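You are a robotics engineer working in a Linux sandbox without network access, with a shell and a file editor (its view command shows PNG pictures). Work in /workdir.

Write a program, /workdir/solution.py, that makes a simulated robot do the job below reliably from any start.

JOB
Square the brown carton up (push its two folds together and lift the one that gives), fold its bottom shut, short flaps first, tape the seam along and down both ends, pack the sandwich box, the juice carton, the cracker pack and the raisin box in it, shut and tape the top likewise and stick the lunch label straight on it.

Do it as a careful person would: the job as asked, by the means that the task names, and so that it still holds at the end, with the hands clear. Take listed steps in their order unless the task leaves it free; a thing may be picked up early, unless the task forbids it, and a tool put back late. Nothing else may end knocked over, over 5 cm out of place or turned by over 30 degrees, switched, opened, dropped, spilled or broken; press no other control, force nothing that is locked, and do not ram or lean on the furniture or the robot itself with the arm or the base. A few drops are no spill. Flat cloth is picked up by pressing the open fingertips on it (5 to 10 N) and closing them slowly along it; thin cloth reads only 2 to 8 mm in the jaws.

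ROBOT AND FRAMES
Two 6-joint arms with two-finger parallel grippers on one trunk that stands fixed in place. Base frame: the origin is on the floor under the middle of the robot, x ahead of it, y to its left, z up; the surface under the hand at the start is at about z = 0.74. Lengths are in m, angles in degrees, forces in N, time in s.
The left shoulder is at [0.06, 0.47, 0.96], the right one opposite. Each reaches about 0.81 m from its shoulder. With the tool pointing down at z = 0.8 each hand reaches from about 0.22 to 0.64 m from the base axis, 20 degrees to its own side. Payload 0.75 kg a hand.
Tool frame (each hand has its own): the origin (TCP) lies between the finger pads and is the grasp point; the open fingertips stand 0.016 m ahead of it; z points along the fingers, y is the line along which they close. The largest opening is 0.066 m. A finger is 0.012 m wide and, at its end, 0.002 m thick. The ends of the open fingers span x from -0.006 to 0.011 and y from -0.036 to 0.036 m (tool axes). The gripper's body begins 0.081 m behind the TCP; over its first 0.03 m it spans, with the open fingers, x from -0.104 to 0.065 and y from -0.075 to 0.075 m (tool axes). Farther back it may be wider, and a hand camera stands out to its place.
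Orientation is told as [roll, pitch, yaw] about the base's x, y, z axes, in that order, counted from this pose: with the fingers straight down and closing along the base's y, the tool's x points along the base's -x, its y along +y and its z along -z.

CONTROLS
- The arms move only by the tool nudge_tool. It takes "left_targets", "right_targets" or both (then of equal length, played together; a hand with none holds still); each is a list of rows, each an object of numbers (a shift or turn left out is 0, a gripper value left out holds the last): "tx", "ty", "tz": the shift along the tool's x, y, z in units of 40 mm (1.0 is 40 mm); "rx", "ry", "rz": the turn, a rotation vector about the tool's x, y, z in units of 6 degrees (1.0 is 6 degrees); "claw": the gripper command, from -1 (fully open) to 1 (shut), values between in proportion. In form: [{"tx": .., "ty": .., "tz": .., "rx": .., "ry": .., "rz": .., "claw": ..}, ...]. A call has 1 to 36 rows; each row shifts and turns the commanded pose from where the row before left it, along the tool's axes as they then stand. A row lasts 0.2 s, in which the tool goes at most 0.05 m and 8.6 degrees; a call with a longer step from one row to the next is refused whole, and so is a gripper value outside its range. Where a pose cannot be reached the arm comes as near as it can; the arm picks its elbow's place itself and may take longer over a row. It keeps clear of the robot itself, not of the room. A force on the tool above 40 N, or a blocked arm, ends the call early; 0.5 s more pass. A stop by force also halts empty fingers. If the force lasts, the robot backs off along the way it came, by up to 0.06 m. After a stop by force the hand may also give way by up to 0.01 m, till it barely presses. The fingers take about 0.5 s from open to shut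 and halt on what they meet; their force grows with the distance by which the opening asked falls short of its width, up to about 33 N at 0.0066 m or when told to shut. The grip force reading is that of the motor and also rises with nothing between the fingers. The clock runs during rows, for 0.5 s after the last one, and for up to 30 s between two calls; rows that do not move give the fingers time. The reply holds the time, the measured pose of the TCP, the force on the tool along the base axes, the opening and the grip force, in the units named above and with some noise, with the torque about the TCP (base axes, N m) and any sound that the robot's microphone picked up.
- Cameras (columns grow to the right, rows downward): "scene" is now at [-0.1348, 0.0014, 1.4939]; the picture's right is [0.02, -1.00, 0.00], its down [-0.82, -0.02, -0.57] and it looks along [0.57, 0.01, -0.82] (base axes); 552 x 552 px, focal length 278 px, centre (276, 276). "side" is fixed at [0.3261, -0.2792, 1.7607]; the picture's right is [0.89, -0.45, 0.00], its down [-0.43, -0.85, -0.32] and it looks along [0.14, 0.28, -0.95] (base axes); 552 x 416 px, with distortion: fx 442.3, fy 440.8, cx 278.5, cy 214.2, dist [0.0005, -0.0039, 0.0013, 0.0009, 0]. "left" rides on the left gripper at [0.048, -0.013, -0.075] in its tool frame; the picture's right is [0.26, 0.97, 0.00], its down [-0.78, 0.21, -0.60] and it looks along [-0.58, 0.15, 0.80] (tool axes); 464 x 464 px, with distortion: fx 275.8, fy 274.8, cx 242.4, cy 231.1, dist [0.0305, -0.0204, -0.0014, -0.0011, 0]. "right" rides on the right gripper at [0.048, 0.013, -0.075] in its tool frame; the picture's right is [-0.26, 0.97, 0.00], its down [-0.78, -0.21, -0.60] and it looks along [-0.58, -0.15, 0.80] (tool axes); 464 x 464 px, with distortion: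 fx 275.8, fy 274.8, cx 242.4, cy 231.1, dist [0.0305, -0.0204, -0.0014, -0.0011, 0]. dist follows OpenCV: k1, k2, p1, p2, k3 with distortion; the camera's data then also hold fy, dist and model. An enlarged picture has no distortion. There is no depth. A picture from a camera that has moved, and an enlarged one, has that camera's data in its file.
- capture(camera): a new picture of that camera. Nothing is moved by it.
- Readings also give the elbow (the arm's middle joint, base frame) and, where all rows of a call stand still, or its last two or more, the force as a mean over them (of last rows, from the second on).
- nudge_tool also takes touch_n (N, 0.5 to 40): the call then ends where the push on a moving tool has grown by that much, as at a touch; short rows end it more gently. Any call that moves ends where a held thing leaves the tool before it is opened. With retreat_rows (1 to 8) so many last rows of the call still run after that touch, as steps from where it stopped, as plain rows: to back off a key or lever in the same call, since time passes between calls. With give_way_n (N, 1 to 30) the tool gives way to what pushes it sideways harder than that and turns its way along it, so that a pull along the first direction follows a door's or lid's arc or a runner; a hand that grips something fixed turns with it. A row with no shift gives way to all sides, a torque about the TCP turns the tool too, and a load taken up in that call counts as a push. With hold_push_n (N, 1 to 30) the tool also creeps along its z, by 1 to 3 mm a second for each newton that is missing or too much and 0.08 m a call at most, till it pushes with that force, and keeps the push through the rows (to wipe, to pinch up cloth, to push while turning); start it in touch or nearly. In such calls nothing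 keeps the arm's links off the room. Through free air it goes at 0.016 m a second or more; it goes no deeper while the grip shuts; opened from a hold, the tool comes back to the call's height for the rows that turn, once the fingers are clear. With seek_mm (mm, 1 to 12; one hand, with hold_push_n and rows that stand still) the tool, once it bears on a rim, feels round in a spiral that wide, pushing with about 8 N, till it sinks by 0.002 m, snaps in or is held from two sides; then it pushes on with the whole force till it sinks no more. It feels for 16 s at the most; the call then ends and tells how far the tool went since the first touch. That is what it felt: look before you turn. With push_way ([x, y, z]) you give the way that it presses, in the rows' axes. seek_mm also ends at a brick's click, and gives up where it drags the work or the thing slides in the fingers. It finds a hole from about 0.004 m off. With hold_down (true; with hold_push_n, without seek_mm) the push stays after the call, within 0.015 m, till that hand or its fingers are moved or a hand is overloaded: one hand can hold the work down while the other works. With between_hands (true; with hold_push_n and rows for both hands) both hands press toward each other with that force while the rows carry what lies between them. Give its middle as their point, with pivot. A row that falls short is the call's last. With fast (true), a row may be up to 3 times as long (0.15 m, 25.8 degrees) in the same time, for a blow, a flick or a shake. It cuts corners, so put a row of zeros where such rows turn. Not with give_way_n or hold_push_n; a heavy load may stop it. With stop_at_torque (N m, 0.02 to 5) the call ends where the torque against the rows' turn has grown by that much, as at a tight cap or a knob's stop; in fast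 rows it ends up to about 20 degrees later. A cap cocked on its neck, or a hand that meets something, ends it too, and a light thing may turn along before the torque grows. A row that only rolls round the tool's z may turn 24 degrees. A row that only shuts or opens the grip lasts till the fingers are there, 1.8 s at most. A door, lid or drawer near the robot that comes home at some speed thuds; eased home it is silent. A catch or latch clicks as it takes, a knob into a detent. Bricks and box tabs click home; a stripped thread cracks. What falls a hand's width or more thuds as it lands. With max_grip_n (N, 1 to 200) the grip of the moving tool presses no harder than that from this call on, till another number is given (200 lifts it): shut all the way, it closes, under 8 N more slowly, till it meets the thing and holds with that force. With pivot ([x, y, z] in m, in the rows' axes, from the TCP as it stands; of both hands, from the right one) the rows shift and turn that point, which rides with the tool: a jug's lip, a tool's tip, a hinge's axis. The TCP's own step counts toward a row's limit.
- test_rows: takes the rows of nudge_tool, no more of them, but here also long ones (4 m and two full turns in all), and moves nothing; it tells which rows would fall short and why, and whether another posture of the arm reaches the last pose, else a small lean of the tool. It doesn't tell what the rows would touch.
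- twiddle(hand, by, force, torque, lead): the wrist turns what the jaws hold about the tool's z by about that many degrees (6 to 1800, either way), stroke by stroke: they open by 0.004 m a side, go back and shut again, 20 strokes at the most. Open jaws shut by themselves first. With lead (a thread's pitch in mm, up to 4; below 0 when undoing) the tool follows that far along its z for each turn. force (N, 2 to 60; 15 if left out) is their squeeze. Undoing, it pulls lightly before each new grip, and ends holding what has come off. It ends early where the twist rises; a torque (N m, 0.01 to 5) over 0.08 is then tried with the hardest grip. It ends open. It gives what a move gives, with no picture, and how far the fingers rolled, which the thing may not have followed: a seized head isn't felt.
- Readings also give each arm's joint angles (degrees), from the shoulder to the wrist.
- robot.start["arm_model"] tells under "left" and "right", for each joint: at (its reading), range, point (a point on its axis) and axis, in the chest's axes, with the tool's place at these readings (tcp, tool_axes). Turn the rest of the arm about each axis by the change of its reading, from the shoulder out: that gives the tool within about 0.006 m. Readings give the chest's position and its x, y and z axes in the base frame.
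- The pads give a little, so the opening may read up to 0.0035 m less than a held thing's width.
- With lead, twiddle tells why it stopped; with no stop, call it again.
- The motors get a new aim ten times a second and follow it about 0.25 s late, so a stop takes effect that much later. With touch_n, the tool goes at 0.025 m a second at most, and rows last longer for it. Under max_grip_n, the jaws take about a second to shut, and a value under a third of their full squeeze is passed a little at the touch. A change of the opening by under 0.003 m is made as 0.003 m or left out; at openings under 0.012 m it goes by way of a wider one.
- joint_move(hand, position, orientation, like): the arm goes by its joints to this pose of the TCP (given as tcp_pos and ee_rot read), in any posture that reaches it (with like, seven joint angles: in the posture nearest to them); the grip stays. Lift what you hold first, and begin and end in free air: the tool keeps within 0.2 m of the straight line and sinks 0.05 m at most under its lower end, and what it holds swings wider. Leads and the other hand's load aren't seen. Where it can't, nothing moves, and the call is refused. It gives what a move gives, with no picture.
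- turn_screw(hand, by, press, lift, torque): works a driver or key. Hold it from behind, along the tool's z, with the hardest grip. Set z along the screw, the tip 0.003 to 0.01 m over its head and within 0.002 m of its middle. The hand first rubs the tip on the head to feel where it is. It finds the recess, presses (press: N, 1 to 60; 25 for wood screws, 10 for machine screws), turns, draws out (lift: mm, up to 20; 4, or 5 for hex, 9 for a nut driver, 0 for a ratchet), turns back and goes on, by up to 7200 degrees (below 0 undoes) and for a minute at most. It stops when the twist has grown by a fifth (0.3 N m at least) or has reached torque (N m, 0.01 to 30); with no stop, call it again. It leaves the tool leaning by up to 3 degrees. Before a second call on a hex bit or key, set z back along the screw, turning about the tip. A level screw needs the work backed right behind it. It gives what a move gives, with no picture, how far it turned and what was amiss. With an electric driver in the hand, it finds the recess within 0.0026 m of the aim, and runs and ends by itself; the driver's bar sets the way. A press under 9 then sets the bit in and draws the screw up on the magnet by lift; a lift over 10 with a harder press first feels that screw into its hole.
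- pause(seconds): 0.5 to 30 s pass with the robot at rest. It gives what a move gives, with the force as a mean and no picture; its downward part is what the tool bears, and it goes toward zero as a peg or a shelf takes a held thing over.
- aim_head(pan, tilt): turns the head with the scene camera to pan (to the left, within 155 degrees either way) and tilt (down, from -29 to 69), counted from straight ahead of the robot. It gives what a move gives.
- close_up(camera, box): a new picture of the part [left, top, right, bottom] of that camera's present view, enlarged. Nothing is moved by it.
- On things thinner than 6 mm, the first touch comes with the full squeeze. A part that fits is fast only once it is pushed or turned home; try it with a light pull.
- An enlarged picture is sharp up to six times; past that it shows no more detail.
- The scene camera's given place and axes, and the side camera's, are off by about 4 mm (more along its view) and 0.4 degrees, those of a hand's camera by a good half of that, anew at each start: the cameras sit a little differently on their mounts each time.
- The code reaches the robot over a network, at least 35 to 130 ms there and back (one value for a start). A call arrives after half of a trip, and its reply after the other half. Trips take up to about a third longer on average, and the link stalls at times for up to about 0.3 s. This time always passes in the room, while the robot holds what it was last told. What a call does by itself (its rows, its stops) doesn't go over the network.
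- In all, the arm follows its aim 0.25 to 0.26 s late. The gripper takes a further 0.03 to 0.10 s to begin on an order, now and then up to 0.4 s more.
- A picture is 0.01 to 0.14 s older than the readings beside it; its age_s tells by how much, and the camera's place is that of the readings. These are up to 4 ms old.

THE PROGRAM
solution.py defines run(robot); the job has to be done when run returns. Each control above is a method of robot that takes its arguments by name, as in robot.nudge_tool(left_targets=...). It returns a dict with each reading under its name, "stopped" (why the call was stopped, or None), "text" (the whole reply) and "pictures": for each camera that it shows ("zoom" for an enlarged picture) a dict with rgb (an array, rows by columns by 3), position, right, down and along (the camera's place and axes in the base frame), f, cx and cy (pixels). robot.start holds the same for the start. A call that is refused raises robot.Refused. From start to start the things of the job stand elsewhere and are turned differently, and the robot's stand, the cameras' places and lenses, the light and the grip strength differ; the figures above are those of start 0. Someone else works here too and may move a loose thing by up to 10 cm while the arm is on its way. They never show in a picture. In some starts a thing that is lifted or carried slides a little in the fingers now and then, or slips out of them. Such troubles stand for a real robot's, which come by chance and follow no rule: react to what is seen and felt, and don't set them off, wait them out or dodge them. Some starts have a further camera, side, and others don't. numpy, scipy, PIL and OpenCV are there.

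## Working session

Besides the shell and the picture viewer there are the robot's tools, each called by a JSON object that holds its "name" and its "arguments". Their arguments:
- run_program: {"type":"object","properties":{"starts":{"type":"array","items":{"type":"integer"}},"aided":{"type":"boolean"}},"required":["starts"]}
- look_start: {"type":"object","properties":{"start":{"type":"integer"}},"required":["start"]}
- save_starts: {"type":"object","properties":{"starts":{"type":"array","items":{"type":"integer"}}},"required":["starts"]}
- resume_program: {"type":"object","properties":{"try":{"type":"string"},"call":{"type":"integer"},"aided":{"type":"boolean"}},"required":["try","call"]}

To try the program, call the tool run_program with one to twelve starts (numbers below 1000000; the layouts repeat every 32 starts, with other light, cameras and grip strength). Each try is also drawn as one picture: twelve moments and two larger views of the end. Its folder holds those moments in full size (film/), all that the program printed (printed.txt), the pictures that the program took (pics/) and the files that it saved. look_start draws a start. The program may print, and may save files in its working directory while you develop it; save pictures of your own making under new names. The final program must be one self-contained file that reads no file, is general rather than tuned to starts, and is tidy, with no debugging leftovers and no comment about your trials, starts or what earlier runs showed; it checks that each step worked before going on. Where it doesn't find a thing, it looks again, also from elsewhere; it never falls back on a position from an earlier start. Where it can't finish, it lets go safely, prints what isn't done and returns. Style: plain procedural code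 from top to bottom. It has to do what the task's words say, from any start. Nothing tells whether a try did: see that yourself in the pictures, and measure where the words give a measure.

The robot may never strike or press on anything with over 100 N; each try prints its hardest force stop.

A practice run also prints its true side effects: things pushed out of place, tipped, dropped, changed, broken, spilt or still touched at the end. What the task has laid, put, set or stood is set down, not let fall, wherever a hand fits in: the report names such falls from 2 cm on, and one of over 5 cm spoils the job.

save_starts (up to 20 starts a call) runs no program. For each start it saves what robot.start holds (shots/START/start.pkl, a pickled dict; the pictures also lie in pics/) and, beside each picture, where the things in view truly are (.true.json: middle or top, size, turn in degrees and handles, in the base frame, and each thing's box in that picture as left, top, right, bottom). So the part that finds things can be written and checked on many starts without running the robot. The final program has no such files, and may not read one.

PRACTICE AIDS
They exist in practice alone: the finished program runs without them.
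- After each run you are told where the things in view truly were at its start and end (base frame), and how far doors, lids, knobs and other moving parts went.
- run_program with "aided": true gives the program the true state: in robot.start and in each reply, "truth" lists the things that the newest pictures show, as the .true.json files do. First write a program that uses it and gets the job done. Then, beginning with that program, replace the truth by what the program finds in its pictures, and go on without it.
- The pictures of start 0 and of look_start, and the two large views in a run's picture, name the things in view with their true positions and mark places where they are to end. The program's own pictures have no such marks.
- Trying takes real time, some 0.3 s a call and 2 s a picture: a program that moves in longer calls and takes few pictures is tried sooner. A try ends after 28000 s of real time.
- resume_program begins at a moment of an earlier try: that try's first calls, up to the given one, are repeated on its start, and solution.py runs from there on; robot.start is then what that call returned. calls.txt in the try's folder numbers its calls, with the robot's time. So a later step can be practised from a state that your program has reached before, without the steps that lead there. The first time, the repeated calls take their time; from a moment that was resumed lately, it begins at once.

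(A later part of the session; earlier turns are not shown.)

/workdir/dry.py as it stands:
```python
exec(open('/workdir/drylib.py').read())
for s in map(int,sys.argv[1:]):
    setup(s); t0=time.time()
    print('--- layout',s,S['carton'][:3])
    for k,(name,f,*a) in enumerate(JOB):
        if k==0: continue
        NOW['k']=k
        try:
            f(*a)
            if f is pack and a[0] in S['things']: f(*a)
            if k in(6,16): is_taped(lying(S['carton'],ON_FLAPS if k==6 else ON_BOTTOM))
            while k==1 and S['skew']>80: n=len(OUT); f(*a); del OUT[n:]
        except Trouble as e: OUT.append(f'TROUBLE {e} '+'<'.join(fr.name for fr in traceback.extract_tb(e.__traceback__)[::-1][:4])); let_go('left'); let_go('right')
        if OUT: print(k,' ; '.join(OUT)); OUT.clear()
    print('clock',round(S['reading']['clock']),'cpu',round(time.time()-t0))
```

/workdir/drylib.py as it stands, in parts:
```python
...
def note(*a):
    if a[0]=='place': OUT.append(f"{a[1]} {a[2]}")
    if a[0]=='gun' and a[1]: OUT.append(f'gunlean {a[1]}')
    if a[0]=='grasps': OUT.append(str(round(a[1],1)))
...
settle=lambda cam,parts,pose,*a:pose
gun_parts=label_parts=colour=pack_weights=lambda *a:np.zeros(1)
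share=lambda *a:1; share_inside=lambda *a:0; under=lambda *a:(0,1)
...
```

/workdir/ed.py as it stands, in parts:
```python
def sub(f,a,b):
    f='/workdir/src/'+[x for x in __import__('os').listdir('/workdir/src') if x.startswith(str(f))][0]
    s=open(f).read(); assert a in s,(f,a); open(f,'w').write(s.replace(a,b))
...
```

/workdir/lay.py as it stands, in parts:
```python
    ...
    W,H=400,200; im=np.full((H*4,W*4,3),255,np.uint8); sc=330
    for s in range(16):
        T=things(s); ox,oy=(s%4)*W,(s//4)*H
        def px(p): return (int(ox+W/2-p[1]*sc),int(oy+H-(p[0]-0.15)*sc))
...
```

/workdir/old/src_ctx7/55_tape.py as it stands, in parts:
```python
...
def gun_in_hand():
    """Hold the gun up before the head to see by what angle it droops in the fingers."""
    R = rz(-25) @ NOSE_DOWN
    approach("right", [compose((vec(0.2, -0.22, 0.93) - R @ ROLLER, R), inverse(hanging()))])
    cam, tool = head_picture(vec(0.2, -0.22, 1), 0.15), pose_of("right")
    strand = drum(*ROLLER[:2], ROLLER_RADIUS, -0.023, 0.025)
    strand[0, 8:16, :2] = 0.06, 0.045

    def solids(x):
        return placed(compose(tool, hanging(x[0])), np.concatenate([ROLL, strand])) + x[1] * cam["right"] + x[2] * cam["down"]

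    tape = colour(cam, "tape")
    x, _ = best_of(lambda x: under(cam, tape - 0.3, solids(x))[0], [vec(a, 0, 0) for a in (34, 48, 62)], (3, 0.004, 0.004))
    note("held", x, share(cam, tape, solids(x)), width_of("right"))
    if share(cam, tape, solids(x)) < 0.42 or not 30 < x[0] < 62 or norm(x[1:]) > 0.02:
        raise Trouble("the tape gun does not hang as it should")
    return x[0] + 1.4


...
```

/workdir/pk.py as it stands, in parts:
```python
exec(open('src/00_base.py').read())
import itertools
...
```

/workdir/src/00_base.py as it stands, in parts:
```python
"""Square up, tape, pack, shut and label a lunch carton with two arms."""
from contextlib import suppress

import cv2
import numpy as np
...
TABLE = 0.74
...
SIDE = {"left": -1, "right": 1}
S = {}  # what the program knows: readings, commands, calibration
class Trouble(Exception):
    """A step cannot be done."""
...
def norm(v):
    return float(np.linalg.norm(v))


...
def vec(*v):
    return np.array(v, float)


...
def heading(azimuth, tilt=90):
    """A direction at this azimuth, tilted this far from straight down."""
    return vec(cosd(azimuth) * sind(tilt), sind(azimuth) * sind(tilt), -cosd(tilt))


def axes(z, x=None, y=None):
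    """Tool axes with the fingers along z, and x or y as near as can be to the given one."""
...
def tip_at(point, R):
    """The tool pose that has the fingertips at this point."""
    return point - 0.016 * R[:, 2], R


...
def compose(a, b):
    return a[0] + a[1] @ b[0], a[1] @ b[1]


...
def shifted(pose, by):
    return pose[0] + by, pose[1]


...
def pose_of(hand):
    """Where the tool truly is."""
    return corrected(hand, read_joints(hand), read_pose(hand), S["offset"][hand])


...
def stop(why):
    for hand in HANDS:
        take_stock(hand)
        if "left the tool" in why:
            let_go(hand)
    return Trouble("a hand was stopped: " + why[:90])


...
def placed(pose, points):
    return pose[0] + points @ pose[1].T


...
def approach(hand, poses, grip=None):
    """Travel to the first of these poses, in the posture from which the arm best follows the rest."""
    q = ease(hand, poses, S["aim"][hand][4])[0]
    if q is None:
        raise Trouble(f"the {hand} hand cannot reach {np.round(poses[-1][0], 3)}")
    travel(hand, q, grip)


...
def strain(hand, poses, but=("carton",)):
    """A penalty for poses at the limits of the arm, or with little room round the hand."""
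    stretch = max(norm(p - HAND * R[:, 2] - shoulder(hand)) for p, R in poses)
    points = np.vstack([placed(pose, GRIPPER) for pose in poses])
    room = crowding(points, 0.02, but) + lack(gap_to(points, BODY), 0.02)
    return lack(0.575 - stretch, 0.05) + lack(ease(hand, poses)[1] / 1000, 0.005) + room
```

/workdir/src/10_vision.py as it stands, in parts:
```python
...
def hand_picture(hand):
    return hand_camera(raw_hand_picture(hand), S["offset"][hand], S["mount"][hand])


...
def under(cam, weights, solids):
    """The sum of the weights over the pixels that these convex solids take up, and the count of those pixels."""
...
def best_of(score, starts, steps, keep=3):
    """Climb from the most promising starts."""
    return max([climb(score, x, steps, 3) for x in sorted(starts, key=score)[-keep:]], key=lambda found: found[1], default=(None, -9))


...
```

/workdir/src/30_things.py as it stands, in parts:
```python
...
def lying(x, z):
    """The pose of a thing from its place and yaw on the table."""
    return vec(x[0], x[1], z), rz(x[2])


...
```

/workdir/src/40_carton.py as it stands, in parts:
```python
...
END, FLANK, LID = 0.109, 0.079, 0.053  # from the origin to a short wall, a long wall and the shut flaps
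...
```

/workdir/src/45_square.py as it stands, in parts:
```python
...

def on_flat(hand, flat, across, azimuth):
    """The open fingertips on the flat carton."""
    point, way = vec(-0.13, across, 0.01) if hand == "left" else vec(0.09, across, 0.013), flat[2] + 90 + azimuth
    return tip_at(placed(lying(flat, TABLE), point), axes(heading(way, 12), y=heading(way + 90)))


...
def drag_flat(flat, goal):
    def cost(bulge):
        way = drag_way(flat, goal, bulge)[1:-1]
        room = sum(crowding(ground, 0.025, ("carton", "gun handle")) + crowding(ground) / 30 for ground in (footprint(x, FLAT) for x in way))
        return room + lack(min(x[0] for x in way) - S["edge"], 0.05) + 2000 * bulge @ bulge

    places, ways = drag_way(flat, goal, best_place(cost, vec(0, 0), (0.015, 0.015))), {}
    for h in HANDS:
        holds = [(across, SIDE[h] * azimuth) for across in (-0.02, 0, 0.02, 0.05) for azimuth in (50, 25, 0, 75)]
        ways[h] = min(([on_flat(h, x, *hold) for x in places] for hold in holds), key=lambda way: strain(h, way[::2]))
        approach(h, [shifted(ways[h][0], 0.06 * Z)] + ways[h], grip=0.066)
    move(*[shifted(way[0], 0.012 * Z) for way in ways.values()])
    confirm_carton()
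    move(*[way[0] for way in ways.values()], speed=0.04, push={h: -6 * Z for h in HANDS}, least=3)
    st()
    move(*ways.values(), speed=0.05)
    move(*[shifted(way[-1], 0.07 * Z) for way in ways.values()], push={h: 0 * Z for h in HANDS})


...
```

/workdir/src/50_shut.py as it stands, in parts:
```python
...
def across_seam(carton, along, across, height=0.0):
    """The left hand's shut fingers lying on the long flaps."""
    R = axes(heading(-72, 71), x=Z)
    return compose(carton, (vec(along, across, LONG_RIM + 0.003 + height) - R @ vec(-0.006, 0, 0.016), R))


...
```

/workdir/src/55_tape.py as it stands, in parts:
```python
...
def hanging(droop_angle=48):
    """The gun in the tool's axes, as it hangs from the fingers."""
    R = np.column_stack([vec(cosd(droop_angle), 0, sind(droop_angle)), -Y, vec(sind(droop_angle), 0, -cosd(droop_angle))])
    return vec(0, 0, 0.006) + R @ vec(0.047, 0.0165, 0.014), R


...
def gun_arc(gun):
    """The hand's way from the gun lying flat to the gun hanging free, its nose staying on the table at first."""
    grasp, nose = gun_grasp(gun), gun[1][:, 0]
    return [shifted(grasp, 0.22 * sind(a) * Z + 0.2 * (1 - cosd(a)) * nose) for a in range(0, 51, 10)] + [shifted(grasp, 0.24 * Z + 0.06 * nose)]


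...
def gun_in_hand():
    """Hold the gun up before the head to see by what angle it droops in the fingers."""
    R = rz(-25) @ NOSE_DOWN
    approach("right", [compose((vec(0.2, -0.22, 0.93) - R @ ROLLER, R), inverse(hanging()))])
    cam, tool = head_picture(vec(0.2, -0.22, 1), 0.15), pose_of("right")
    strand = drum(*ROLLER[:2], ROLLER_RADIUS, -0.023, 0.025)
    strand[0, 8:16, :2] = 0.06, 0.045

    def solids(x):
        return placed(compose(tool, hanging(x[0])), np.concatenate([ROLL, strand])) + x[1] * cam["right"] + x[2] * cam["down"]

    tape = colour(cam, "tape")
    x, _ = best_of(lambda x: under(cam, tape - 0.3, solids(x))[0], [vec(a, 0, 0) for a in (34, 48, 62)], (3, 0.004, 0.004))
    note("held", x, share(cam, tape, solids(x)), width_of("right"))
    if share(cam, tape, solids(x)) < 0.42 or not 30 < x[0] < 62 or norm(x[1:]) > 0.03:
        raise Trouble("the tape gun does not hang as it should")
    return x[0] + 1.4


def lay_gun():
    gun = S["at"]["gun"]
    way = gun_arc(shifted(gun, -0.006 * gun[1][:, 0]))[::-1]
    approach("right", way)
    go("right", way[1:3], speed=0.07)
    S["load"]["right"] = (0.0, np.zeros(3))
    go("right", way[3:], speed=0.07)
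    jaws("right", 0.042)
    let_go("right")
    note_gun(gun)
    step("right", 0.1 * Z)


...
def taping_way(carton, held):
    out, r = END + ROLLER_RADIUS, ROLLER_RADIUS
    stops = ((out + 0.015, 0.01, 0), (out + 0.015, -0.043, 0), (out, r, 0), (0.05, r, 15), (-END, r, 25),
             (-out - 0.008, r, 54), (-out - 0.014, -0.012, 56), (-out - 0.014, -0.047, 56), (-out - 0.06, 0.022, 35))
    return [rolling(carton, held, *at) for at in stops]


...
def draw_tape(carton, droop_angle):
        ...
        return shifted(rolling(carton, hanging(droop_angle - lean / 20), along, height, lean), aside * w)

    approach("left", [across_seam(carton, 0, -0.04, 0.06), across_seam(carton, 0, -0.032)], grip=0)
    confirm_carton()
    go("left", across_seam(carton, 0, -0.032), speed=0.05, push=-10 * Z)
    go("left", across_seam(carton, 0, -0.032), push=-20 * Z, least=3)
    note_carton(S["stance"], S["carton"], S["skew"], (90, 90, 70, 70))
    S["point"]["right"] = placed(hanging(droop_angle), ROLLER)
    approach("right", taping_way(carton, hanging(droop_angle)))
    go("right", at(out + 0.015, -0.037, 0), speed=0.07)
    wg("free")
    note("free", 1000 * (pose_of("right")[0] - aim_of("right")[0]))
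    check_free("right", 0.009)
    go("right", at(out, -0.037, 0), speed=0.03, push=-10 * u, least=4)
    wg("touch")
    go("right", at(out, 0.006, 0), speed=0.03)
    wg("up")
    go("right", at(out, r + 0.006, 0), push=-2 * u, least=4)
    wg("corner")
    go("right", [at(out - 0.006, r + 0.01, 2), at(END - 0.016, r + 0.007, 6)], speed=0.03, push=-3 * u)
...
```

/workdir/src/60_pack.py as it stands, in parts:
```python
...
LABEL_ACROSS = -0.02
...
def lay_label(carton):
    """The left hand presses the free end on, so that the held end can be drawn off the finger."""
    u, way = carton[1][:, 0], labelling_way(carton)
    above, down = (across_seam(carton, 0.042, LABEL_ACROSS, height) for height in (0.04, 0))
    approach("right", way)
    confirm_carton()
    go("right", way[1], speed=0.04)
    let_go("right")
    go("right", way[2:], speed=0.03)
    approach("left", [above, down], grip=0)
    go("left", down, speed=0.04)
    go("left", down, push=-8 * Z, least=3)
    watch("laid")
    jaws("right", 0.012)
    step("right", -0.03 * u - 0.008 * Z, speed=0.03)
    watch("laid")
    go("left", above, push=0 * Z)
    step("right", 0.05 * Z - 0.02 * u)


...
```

View /workdir/v/a.png

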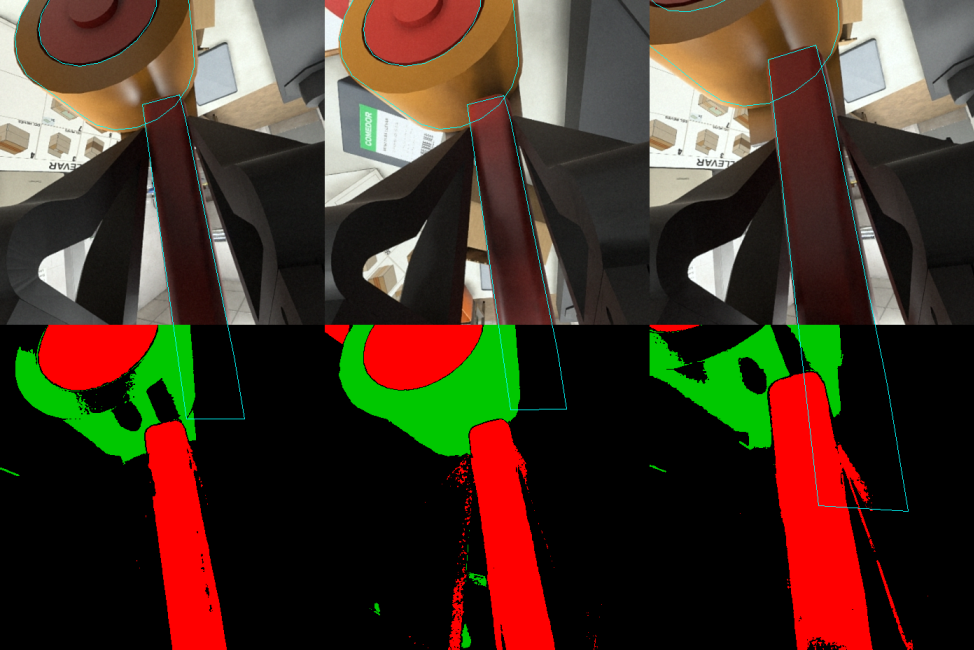

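```bash
cd /workdir; cp -r src old/src_ctx9; cat ed.py; cat > _e.py <<'E'
from ed import *
sub('src/45_square.py','''def on_flat(hand, flat, across, azimuth):
    """The open fingertips on the flat carton."""
    point, way = vec(-0.13, across, 0.01) if hand == "left" else vec(0.09, across, 0.013), flat[2] + 90 + azimuth
    return tip_at(placed(lying(flat, TABLE), point), axes(heading(way, 12), y=heading(way + 90)))
''','''def on_flat(hand, flat, across, azimuth, lean):
    """The open fingertips on the flat carton."""
    point, way = vec(-0.13, across, 0.01) if hand == "left" else vec(0.09, across, 0.013), flat[2] + 90 + azimuth
    return tip_at(placed(lying(flat, TABLE), point), axes(heading(way, lean), y=heading(way + 90)))
''')
sub('src/45_square.py','''        holds = [(across, SIDE[h] * azimuth) for across in (-0.02, 0, 0.02, 0.05) for azimuth in (50, 25, 0, 75)]
        ways[h] = min(([on_flat(h, x, *hold) for x in places] for hold in holds), key=lambda way: strain(h, way[::2]))
''','''        holds = product((-0.02, 0, 0.02, 0.05), SIDE[h] * vec(50, 25, 0, 75), (12, 24, 36))
        hold = min(holds, key=lambda hold: strain(h, [on_flat(h, x, *hold) for x in places[::2]]) + hold[2])
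        note("hold", h, hold, round(strain(h, [on_flat(h, x, *hold) for x in places[::2]])))
        ways[h] = [on_flat(h, x, *hold) for x in places]
''')
sub('src/00_base.py','from contextlib import suppress\n','from contextlib import suppress\nfrom itertools import product\n')
sub('src/00_base.py','''Trouble("a hand was stopped: " + why[:90])''','''Trouble(f"a move was cut short ({why.split(';')[0]})")''')
sub('src/55_tape.py','''def lay_gun():
    gun = S["at"]["gun"]
    way = gun_arc(shifted(gun, -0.006 * gun[1][:, 0]))[::-1]
''','''def gun_slide():
    """How far the gun has slid in the fingers, toward its nose and toward its plate, as the hand's camera sees it."""
    cam, tool = hand_picture("right"), pose_of("right")
    parts = gun_parts(cam)

    def score(x):
        gun = compose(tool, compose(hanging(x[0]), (vec(x[1] + 0.009, 0, -x[2] - 0.003), np.eye(3))))
        return sum(under(cam, weights, placed(gun, solids))[0] for weights, solids in parts)

    x = best_of(score, product((36, 48, 60), (-0.01, 0.005, 0.02), (0, 0.012, 0.024)), (3, 0.004, 0.004))[0]
    note("slide", x * (1, 1000, 1000))
    return x[1:]


def lay_gun():
    gun = S["at"]["gun"]
    way = gun_arc(shifted(gun, np.clip(gun_slide()[1] - 0.004, 0, 0.03) * Z - 0.006 * gun[1][:, 0]))[::-1]
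''')
sub('src/55_tape.py','''norm(x[1:]) > 0.03:''','''norm(x[1:]) > 0.02:''')
sub('src/55_tape.py','''    approach("right", taping_way(carton, hanging(droop_angle)))
''','''    approach("right", taping_way(carton, hanging(droop_angle)))
    if np.any(gun_slide() > (0.018, 0.01)):
        raise Trouble("the tape gun has slid in the fingers")
''')
sub('src/60_pack.py','''    above, down = (across_seam(carton, 0.042, LABEL_ACROSS, height) for height in (0.04, 0))
''','''    down = compose(carton, tip_at(vec(0.04, LABEL_ACROSS - 0.002, LID + 0.003), axes(heading(-85, 50), x=Z)))
    above = shifted(down, 0.04 * Z)
''')
sub('src/60_pack.py','''"""The left hand presses the free end on, so that the held end can be drawn off the finger."""''','''"""A left fingertip presses the middle of the free end on, so that the held end can be drawn off the finger."""''')
E
python3 _e.py; sed -i 's/^gun_parts=label_parts/gun_slide=lambda:np.zeros(2)\ngun_parts=label_parts/; s/^    if a\[0\]==.grasps.:/    if a[0]=="hold": OUT.append(f"hold {a[1][0]} {[float(v) for v in a[2]]} {a[3]}")\n&/' drylib.py; (python3 dry.py 16 17 18 19 20 21 > v/d1.txt &  python3 dry.py 23 22 24 25 26 27 > v/d2.txt; wait); cat v/d2.txt | head -40 | cut -c1-250; grep -h "TROUBLE\|<\|hold\|---" v/d1.txt v/d2.txt | cut -c1-220
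```

```text
def sub(f,a,b):
    f='/workdir/src/'+[x for x in __import__('os').listdir('/workdir/src') if x.startswith(str(f))][0]
    s=open(f).read(); assert a in s,(f,a); open(f,'w').write(s.replace(a,b))
def between(f,a,b,new):
    f='/workdir/src/'+[x for x in __import__('os').listdir('/workdir/src') if x.startswith(str(f))][0]
    s=open(f).read(); i=s.index(a); j=s.index(b,i) if b else len(s); open(f,'w').write(s[:i]+new+s[j:])
--- layout 23 [  0.501   0.11  -80.   ]
1 [  0.325   0.1   -88.5     0.14 ] 23.94 ; { gun handle 11, l tray 3, l ease -1} ; [-0.011 -0.004] 4.65 ; { tray 9,  gun handle 2,  gun handle 4,  gun handle 6} ; TROUBLE the right hand cannot reach [0.305 0.007 0.769] approach<drag_flat<square_up<<
2 [  0.365   0.04  -90.   ] 1.3
4 [  0.375  -0.035 -28.   ] 690.5 ; { gun handle -6, r stretch 7}
5 [  0.375  -0.035 -28.   ] 690.5 ; { gun handle -6, r stretch 7}
6 [  0.375  -0.035 -28.   ] 690.5 ; { gun handle -6, r stretch 7} ; <right gap -0.015 ends 0.112 -0.015> ; <right gap -0.000 ends 0.082 0.013>
7 [  0.42   0.01 -10.  ] 0.01
8 [   0.355    0.05  -102.   ] 3.32 ; {l stretch 11, l stretch 13}
9 0.8
10 0.8
11 0.8
12 0.8
14 [  0.355   0.01  -22.   ] 30.93 ; { gun handle 5, r stretch 16, r stretch 19}
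15 [  0.355   0.01  -22.   ] 30.93 ; { gun handle 5, r stretch 16, r stretch 19}
16 [  0.355   0.01  -22.   ] 30.93 ; { gun handle 5, r stretch 16, r stretch 19} ; <right gap 0.006 ends 0.082 0.013>
17 [  0.355   0.01  -22.   ] 30.93 ; { gun handle 5, r stretch 16, r stretch 19} ; <left gap -0.000 ends 0.112 -0.000>
clock 680 cpu 26
--- layout 22 [  0.432  -0.021 -97.   ]
1 [  0.425  -0.01  -94.5     0.12 ] 2.67 ; [-0.011  0.011] 1.57
2 [  0.36   -0.005 -90.   ] 0.0
4 [  0.335  -0.09  -28.   ] 0.44
7 [ 0.405  0.    -4.   ] 1.21
8 [   0.355    0.05  -102.   ] 6.38 ; {l stretch 25}
9 2.9
10 0.9
11 0.9
12 0.9
14 [  0.345  -0.07  -31.   ] 0.58
17 <left gap -0.000 ends 0.112 -0.000>
clock 741 cpu 21
--- layout 24 [  0.441   0.026 -93.   ]
1 [  0.41   0.   -93.     0.12] 0.12 ; [-0.011  0.   ] 0.72
2 [  0.36   -0.005 -90.   ] 0.0
4 [  0.335  -0.09  -28.   ] 0.45
7 [ 0.405  0.015 -4.   ] 1.23
8 [   0.355    0.05  -102.   ] 4.37
9 0.9
10 0.9
11 0.9
12 0.9
--- layout 16 [  0.452  -0.019 -86.   ]
17 <left gap -0.000 ends 0.112 -0.000>
--- layout 17 [  0.456  -0.055 -91.   ]
17 <left gap -0.000 ends 0.112 -0.000>
--- layout 18 [  0.418   0.    -87.   ]
17 <left gap -0.000 ends 0.112 -0.000>
--- layout 19 [  0.511  -0.092 -98.   ]
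17 <left gap -0.000 ends 0.112 -0.000>
--- layout 20 [  0.44   -0.095 -77.   ]
17 <left gap -0.000 ends 0.112 -0.000>
--- layout 21 [   0.44    -0.039 -107.   ]
17 <left gap -0.000 ends 0.112 -0.000>
--- layout 23 [  0.501   0.11  -80.   ]
1 [  0.325   0.1   -88.5     0.14 ] 23.94 ; { gun handle 11, l tray 3, l ease -1} ; [-0.011 -0.004] 4.65 ; { tray 9,  gun handle 2,  gun handle 4,  gun handle 6} ; TROUBLE the right hand cannot reach [0.305 0.007 0.769] 
6 [  0.375  -0.035 -28.   ] 690.5 ; { gun handle -6, r stretch 7} ; <right gap -0.015 ends 0.112 -0.015> ; <right gap -0.000 ends 0.082 0.013>
16 [  0.355   0.01  -22.   ] 30.93 ; { gun handle 5, r stretch 16, r stretch 19} ; <right gap 0.006 ends 0.082 0.013>
17 [  0.355   0.01  -22.   ] 30.93 ; { gun handle 5, r stretch 16, r stretch 19} ; <left gap -0.000 ends 0.112 -0.000>
--- layout 22 [  0.432  -0.021 -97.   ]
17 <left gap -0.000 ends 0.112 -0.000>
--- layout 24 [  0.441   0.026 -93.   ]
17 <left gap -0.000 ends 0.112 -0.000>
--- layout 25 [   0.34    -0.043 -123.   ]
17 <left gap -0.000 ends 0.112 -0.000>
--- layout 26 [   0.461   -0.048 -118.   ]
17 <left gap -0.000 ends 0.112 -0.000>
--- layout 27 [  0.482   0.006 -89.   ]
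17 <left gap -0.000 ends 0.112 -0.000>Traceback (most recent call last):
  File "/workdir/_e.py", line 2, in <module>
    sub('src/45_square.py','''def on_flat(hand, flat, across, azimuth):
    ~~~^^^^^^^^^^^^^^^^^^^^^^^^^^^^^^^^^^^^^^^^^^^^^^^^^^^^^^^^^^^^^^^^
        """The open fingertips on the flat carton."""
        ^^^^^^^^^^^^^^^^^^^^^^^^^^^^^^^^^^^^^^^^^^^^^
    ...<5 lines>...
        return tip_at(placed(lying(flat, TABLE), point), axes(heading(way, lean), y=heading(way + 90)))
        ^^^^^^^^^^^^^^^^^^^^^^^^^^^^^^^^^^^^^^^^^^^^^^^^^^^^^^^^^^^^^^^^^^^^^^^^^^^^^^^^^^^^^^^^^^^^^^^
    ''')
    ^^^^
  File "/workdir/ed.py", line 2, in sub
    f='/workdir/src/'+[x for x in __import__('os').listdir('/workdir/src') if x.startswith(str(f))][0]
                      ~~~~~~~~~~~~~~~~~~~~~~~~~~~~~~~~~~~~~~~~~~~~~~~~~~~~~~~~~~~~~~~~~~~~~~~~~~~~~^^^
IndexError: list index out of range
```

```bash
cd /workdir; sed -i "s#sub('src/#sub('#" _e.py; python3 _e.py; sed -i 's/range(16)/range(12,28)/g; s/ox,oy=(s%4)\*W,(s\/\/4)\*H/ox,oy=(s%4)*W,((s-12)\/\/4)*H/' lay.py; python3 lay.py; cat src/50_shut.py | sed -n '1,200p'
```

```text
['cane basket', 'cracker pack', 'juice carton', 'label feeder', 'leaflet', 'lunch label', 'lunch tray', 'raisin box', 'red napkin', 'red tape gun', 'sandwich box', 'teal t-shirt']


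# ------------------------------------------------------------------ folding


def on_short_flap(carton, hand, angle, gap=0.0055):
    """The shut fingertips on the outside of this hand's short flap, folded so far."""
    s, lean = -SIDE[hand], np.interp(angle, (0, 90, 145), (35, 27, 18))
    point = vec(-0.105 * s, 0.006, SHORT_RIM + 0.0015) + ry(s * angle) @ vec(-gap * s, 0, 0.06)
    return compose(carton, tip_at(point, axes(vec(s * sind(lean), 0.08, -cosd(lean)), x=-Y)))


def creasing_ways(carton, most):
    return {h: [on_short_flap(carton, h, 0, 0.035)] + [on_short_flap(carton, h, a) for a in np.linspace(0, most, 5)] for h in HANDS}


def creasing_cost(carton, most):
    """How hard it is to fold the short flaps here, and then to take the carton by its near flap."""
    return strains(creasing_ways(carton, most)) + strain("right", [compose(carton, NEAR_FLAP[1])])


def fold_short_flaps(stance):
    carton = see_standing(stance, -90)
    if min(S["flaps"][:2]) > 62:
        return True
    most = 130 if stance == "upright" else 140
    for h, way in creasing_ways(carton, most).items():
        approach(h, way, grip=0)
    confirm_carton()
    move(*[[on_short_flap(carton, h, a) for a in range(0, most + 1, 10)] for h in HANDS], speed=0.07)
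    call("pause", seconds=13)
    watch("creasing")
    move(*[[on_short_flap(carton, h, a, 0.012) for a in range(most - 10, 40, -15)] for h in HANDS], speed=0.08)
    move(*[shifted(aim_of(h), 0.05 * Z + 0.03 * SIDE[h] * carton[1][:, 0]) for h in HANDS])
    S["flaps"][:2] = 78


def on_long_flap(carton, hand, angle):
    """The side of the shut fingers on the edge of this hand's long flap, folded so far."""
    s, lean = -SIDE[hand], np.interp(angle, (30, 70, 88), (91, 76, 66))
    R = axes(vec(0, -s * sind(lean), -cosd(lean)), x=s * Z)
    edge = vec(-0.02 * s, 0.075 * s, LONG_RIM) + rx(s * angle) @ vec(0, 0.004 * s, 0.076)
    return compose(carton, (edge - R @ vec(-0.0096 * s, 0, 0.002), R))


def on_both_short_flaps(carton, height):
    return compose(carton, tip_at(vec(0, -0.015, LONG_RIM + height), axes(0.36 * Y - Z, x=Y - 0.17 * X)))


def across_seam(carton, along, across, height=0.0):
    """The left hand's shut fingers lying on the long flaps."""
    R = axes(heading(-72, 71), x=Z)
    return compose(carton, (vec(along, across, LONG_RIM + 0.003 + height) - R @ vec(-0.006, 0, 0.016), R))


def taping_cost(x, level):
    """How hard it is to fold the long flaps, to tape them and to do the next step with the carton here."""
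    carton, held = lying(x, level), hanging()
    cost = cramped(x, 0.055) + strains({h: [on_long_flap(carton, h, a) for a in (0, 45, 88)] for h in HANDS})
    cost += strain("right", [compose(carton, NEAR_FLAP[0])]) + strain("right", [on_both_short_flaps(carton, z) for z in (0.1, 0)])
    cost += strain("left", [across_seam(carton, 0, -0.04, 0.06), across_seam(carton, 0, -0.032), across_seam(carton, 0.02, 0.045)])
    way = taping_way(carton, held)
    gun = np.vstack([placed(compose(pose, held), GUN_POINTS) for pose in way])
    cost += strain("right", way) + lack(gap_to(gun, BODY), 0.02) + crowding(gun, 0.02, ("carton", "gun", "gun handle"))
    if level == ON_BOTTOM:
        return cost + strain("right", labelling_way(carton)[::5])
    return cost + strains({h: [compose(lying(x - (0, 0, 90), level), clamping(h, SECOND_ROLL, 0.015))] for h in HANDS})


def shift_carton(goal):
    """Slide the standing carton to this place: by an open flap, or else between both hands."""
    frames = [blend(standing(), standing(goal), t) for t in np.linspace(0, 1, 9)]
    if S["flaps"][2] < 15:
        way = min(([compose(frame, grasp) for frame in frames] for grasp in NEAR_FLAP), key=lambda way: strain("right", way))
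        approach("right", [shifted(way[0], 0.07 * Z)] + way, grip=0.04)
        pinch_flap("right", way[0])
        go("right", way, spin=25)
        jaws("right", 0.03)
        step("right", 0.06 * Z)
    else:
        holds = [([(p, R @ rz(yaw)) for p, R in frames], (half, vec(0, aside, 0.015), 0, 20))
                 for yaw, half in ((0, END), (-90, FLANK)) for aside in (0, 0.03, -0.03)]
        carry_carton(*min(holds, key=lambda hold: strains(clamp_ways(*hold))))
    note_carton(S["stance"], goal, S["skew"], S["flaps"])


def turn_for_taping(stance, slack=1.5):
    level = see_standing(stance, -60)[0][2]
    here = taping_cost(S["carton"], level)
    note("here", here)
    if here < slack:
        return True
    goal = best_place(lambda x: taping_cost(x, level), vec(max(0.355, S["edge"] + 0.06), -0.05, -28), (0.02, 0.02, 6))
    if norm((S["carton"] - goal) * (1, 1, 0.0025)) < 0.012 or here < taping_cost(goal, level) + slack:
        return True
    shift_carton(goal)


def fold_long_flaps(stance):
    if not turn_for_taping(stance, 10):
        return False
    if min(S["flaps"][2:]) > 38:
        return True
    carton = standing()
    w, loose = carton[1][:, 1], max(S["flaps"][2:]) < 25
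    left, right = ([on_long_flap(carton, h, max(a, first - 5)) for a in range(0, 89, 8)] for h, first in zip(HANDS, S["flaps"][:1:-1]))
    approach("left", [shifted(left[0], 0.03 * Z + 0.03 * w)] + left, grip=0)
    if loose:
        approach("right", [on_both_short_flaps(carton, z) for z in (0.1, 0)], grip=0.066)
        go("right", on_both_short_flaps(carton, 0.03))
        confirm_carton()
        go("right", on_both_short_flaps(carton, -0.016), speed=0.04)
    go("left", shifted(left[0], 0.008 * Z), speed=0.06)
    go("left", left[:2], speed=0.04, push=-6 * Z - 1.5 * w)
    go("left", left[2:7], speed=0.05, push=-8 * Z)
    watch("48")
    if loose:
        go("right", [shifted(on_both_short_flaps(carton, z), -out * w) for z, out in ((0.04, 0.015), (0.11, 0.04))])
    go("left", left[7:], speed=0.04)
    approach("right", [shifted(right[0], 0.03 * Z - 0.03 * w)] + right, grip=0)
    go("right", shifted(right[0], 0.008 * Z), speed=0.06)
    go("right", right[:2], speed=0.04, push=-6 * Z + 1.5 * w)
    go("right", right[2:6], speed=0.05, push=-8 * Z)
    watch("40")
    go("left", [on_long_flap(carton, "left", a) for a in (75, 60, 45)], speed=0.05, push=0 * Z)
    step("left", 0.04 * Z + 0.03 * w)
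    go("right", right[6:], speed=0.04)
    call("pause", seconds=6)
    go("right", [on_long_flap(carton, "right", a) for a in (75, 60, 45)], speed=0.05, push=0 * Z)
    step("right", 0.04 * Z - 0.05 * w)
    S["flaps"][:] = 88, 88, 52, 52
```

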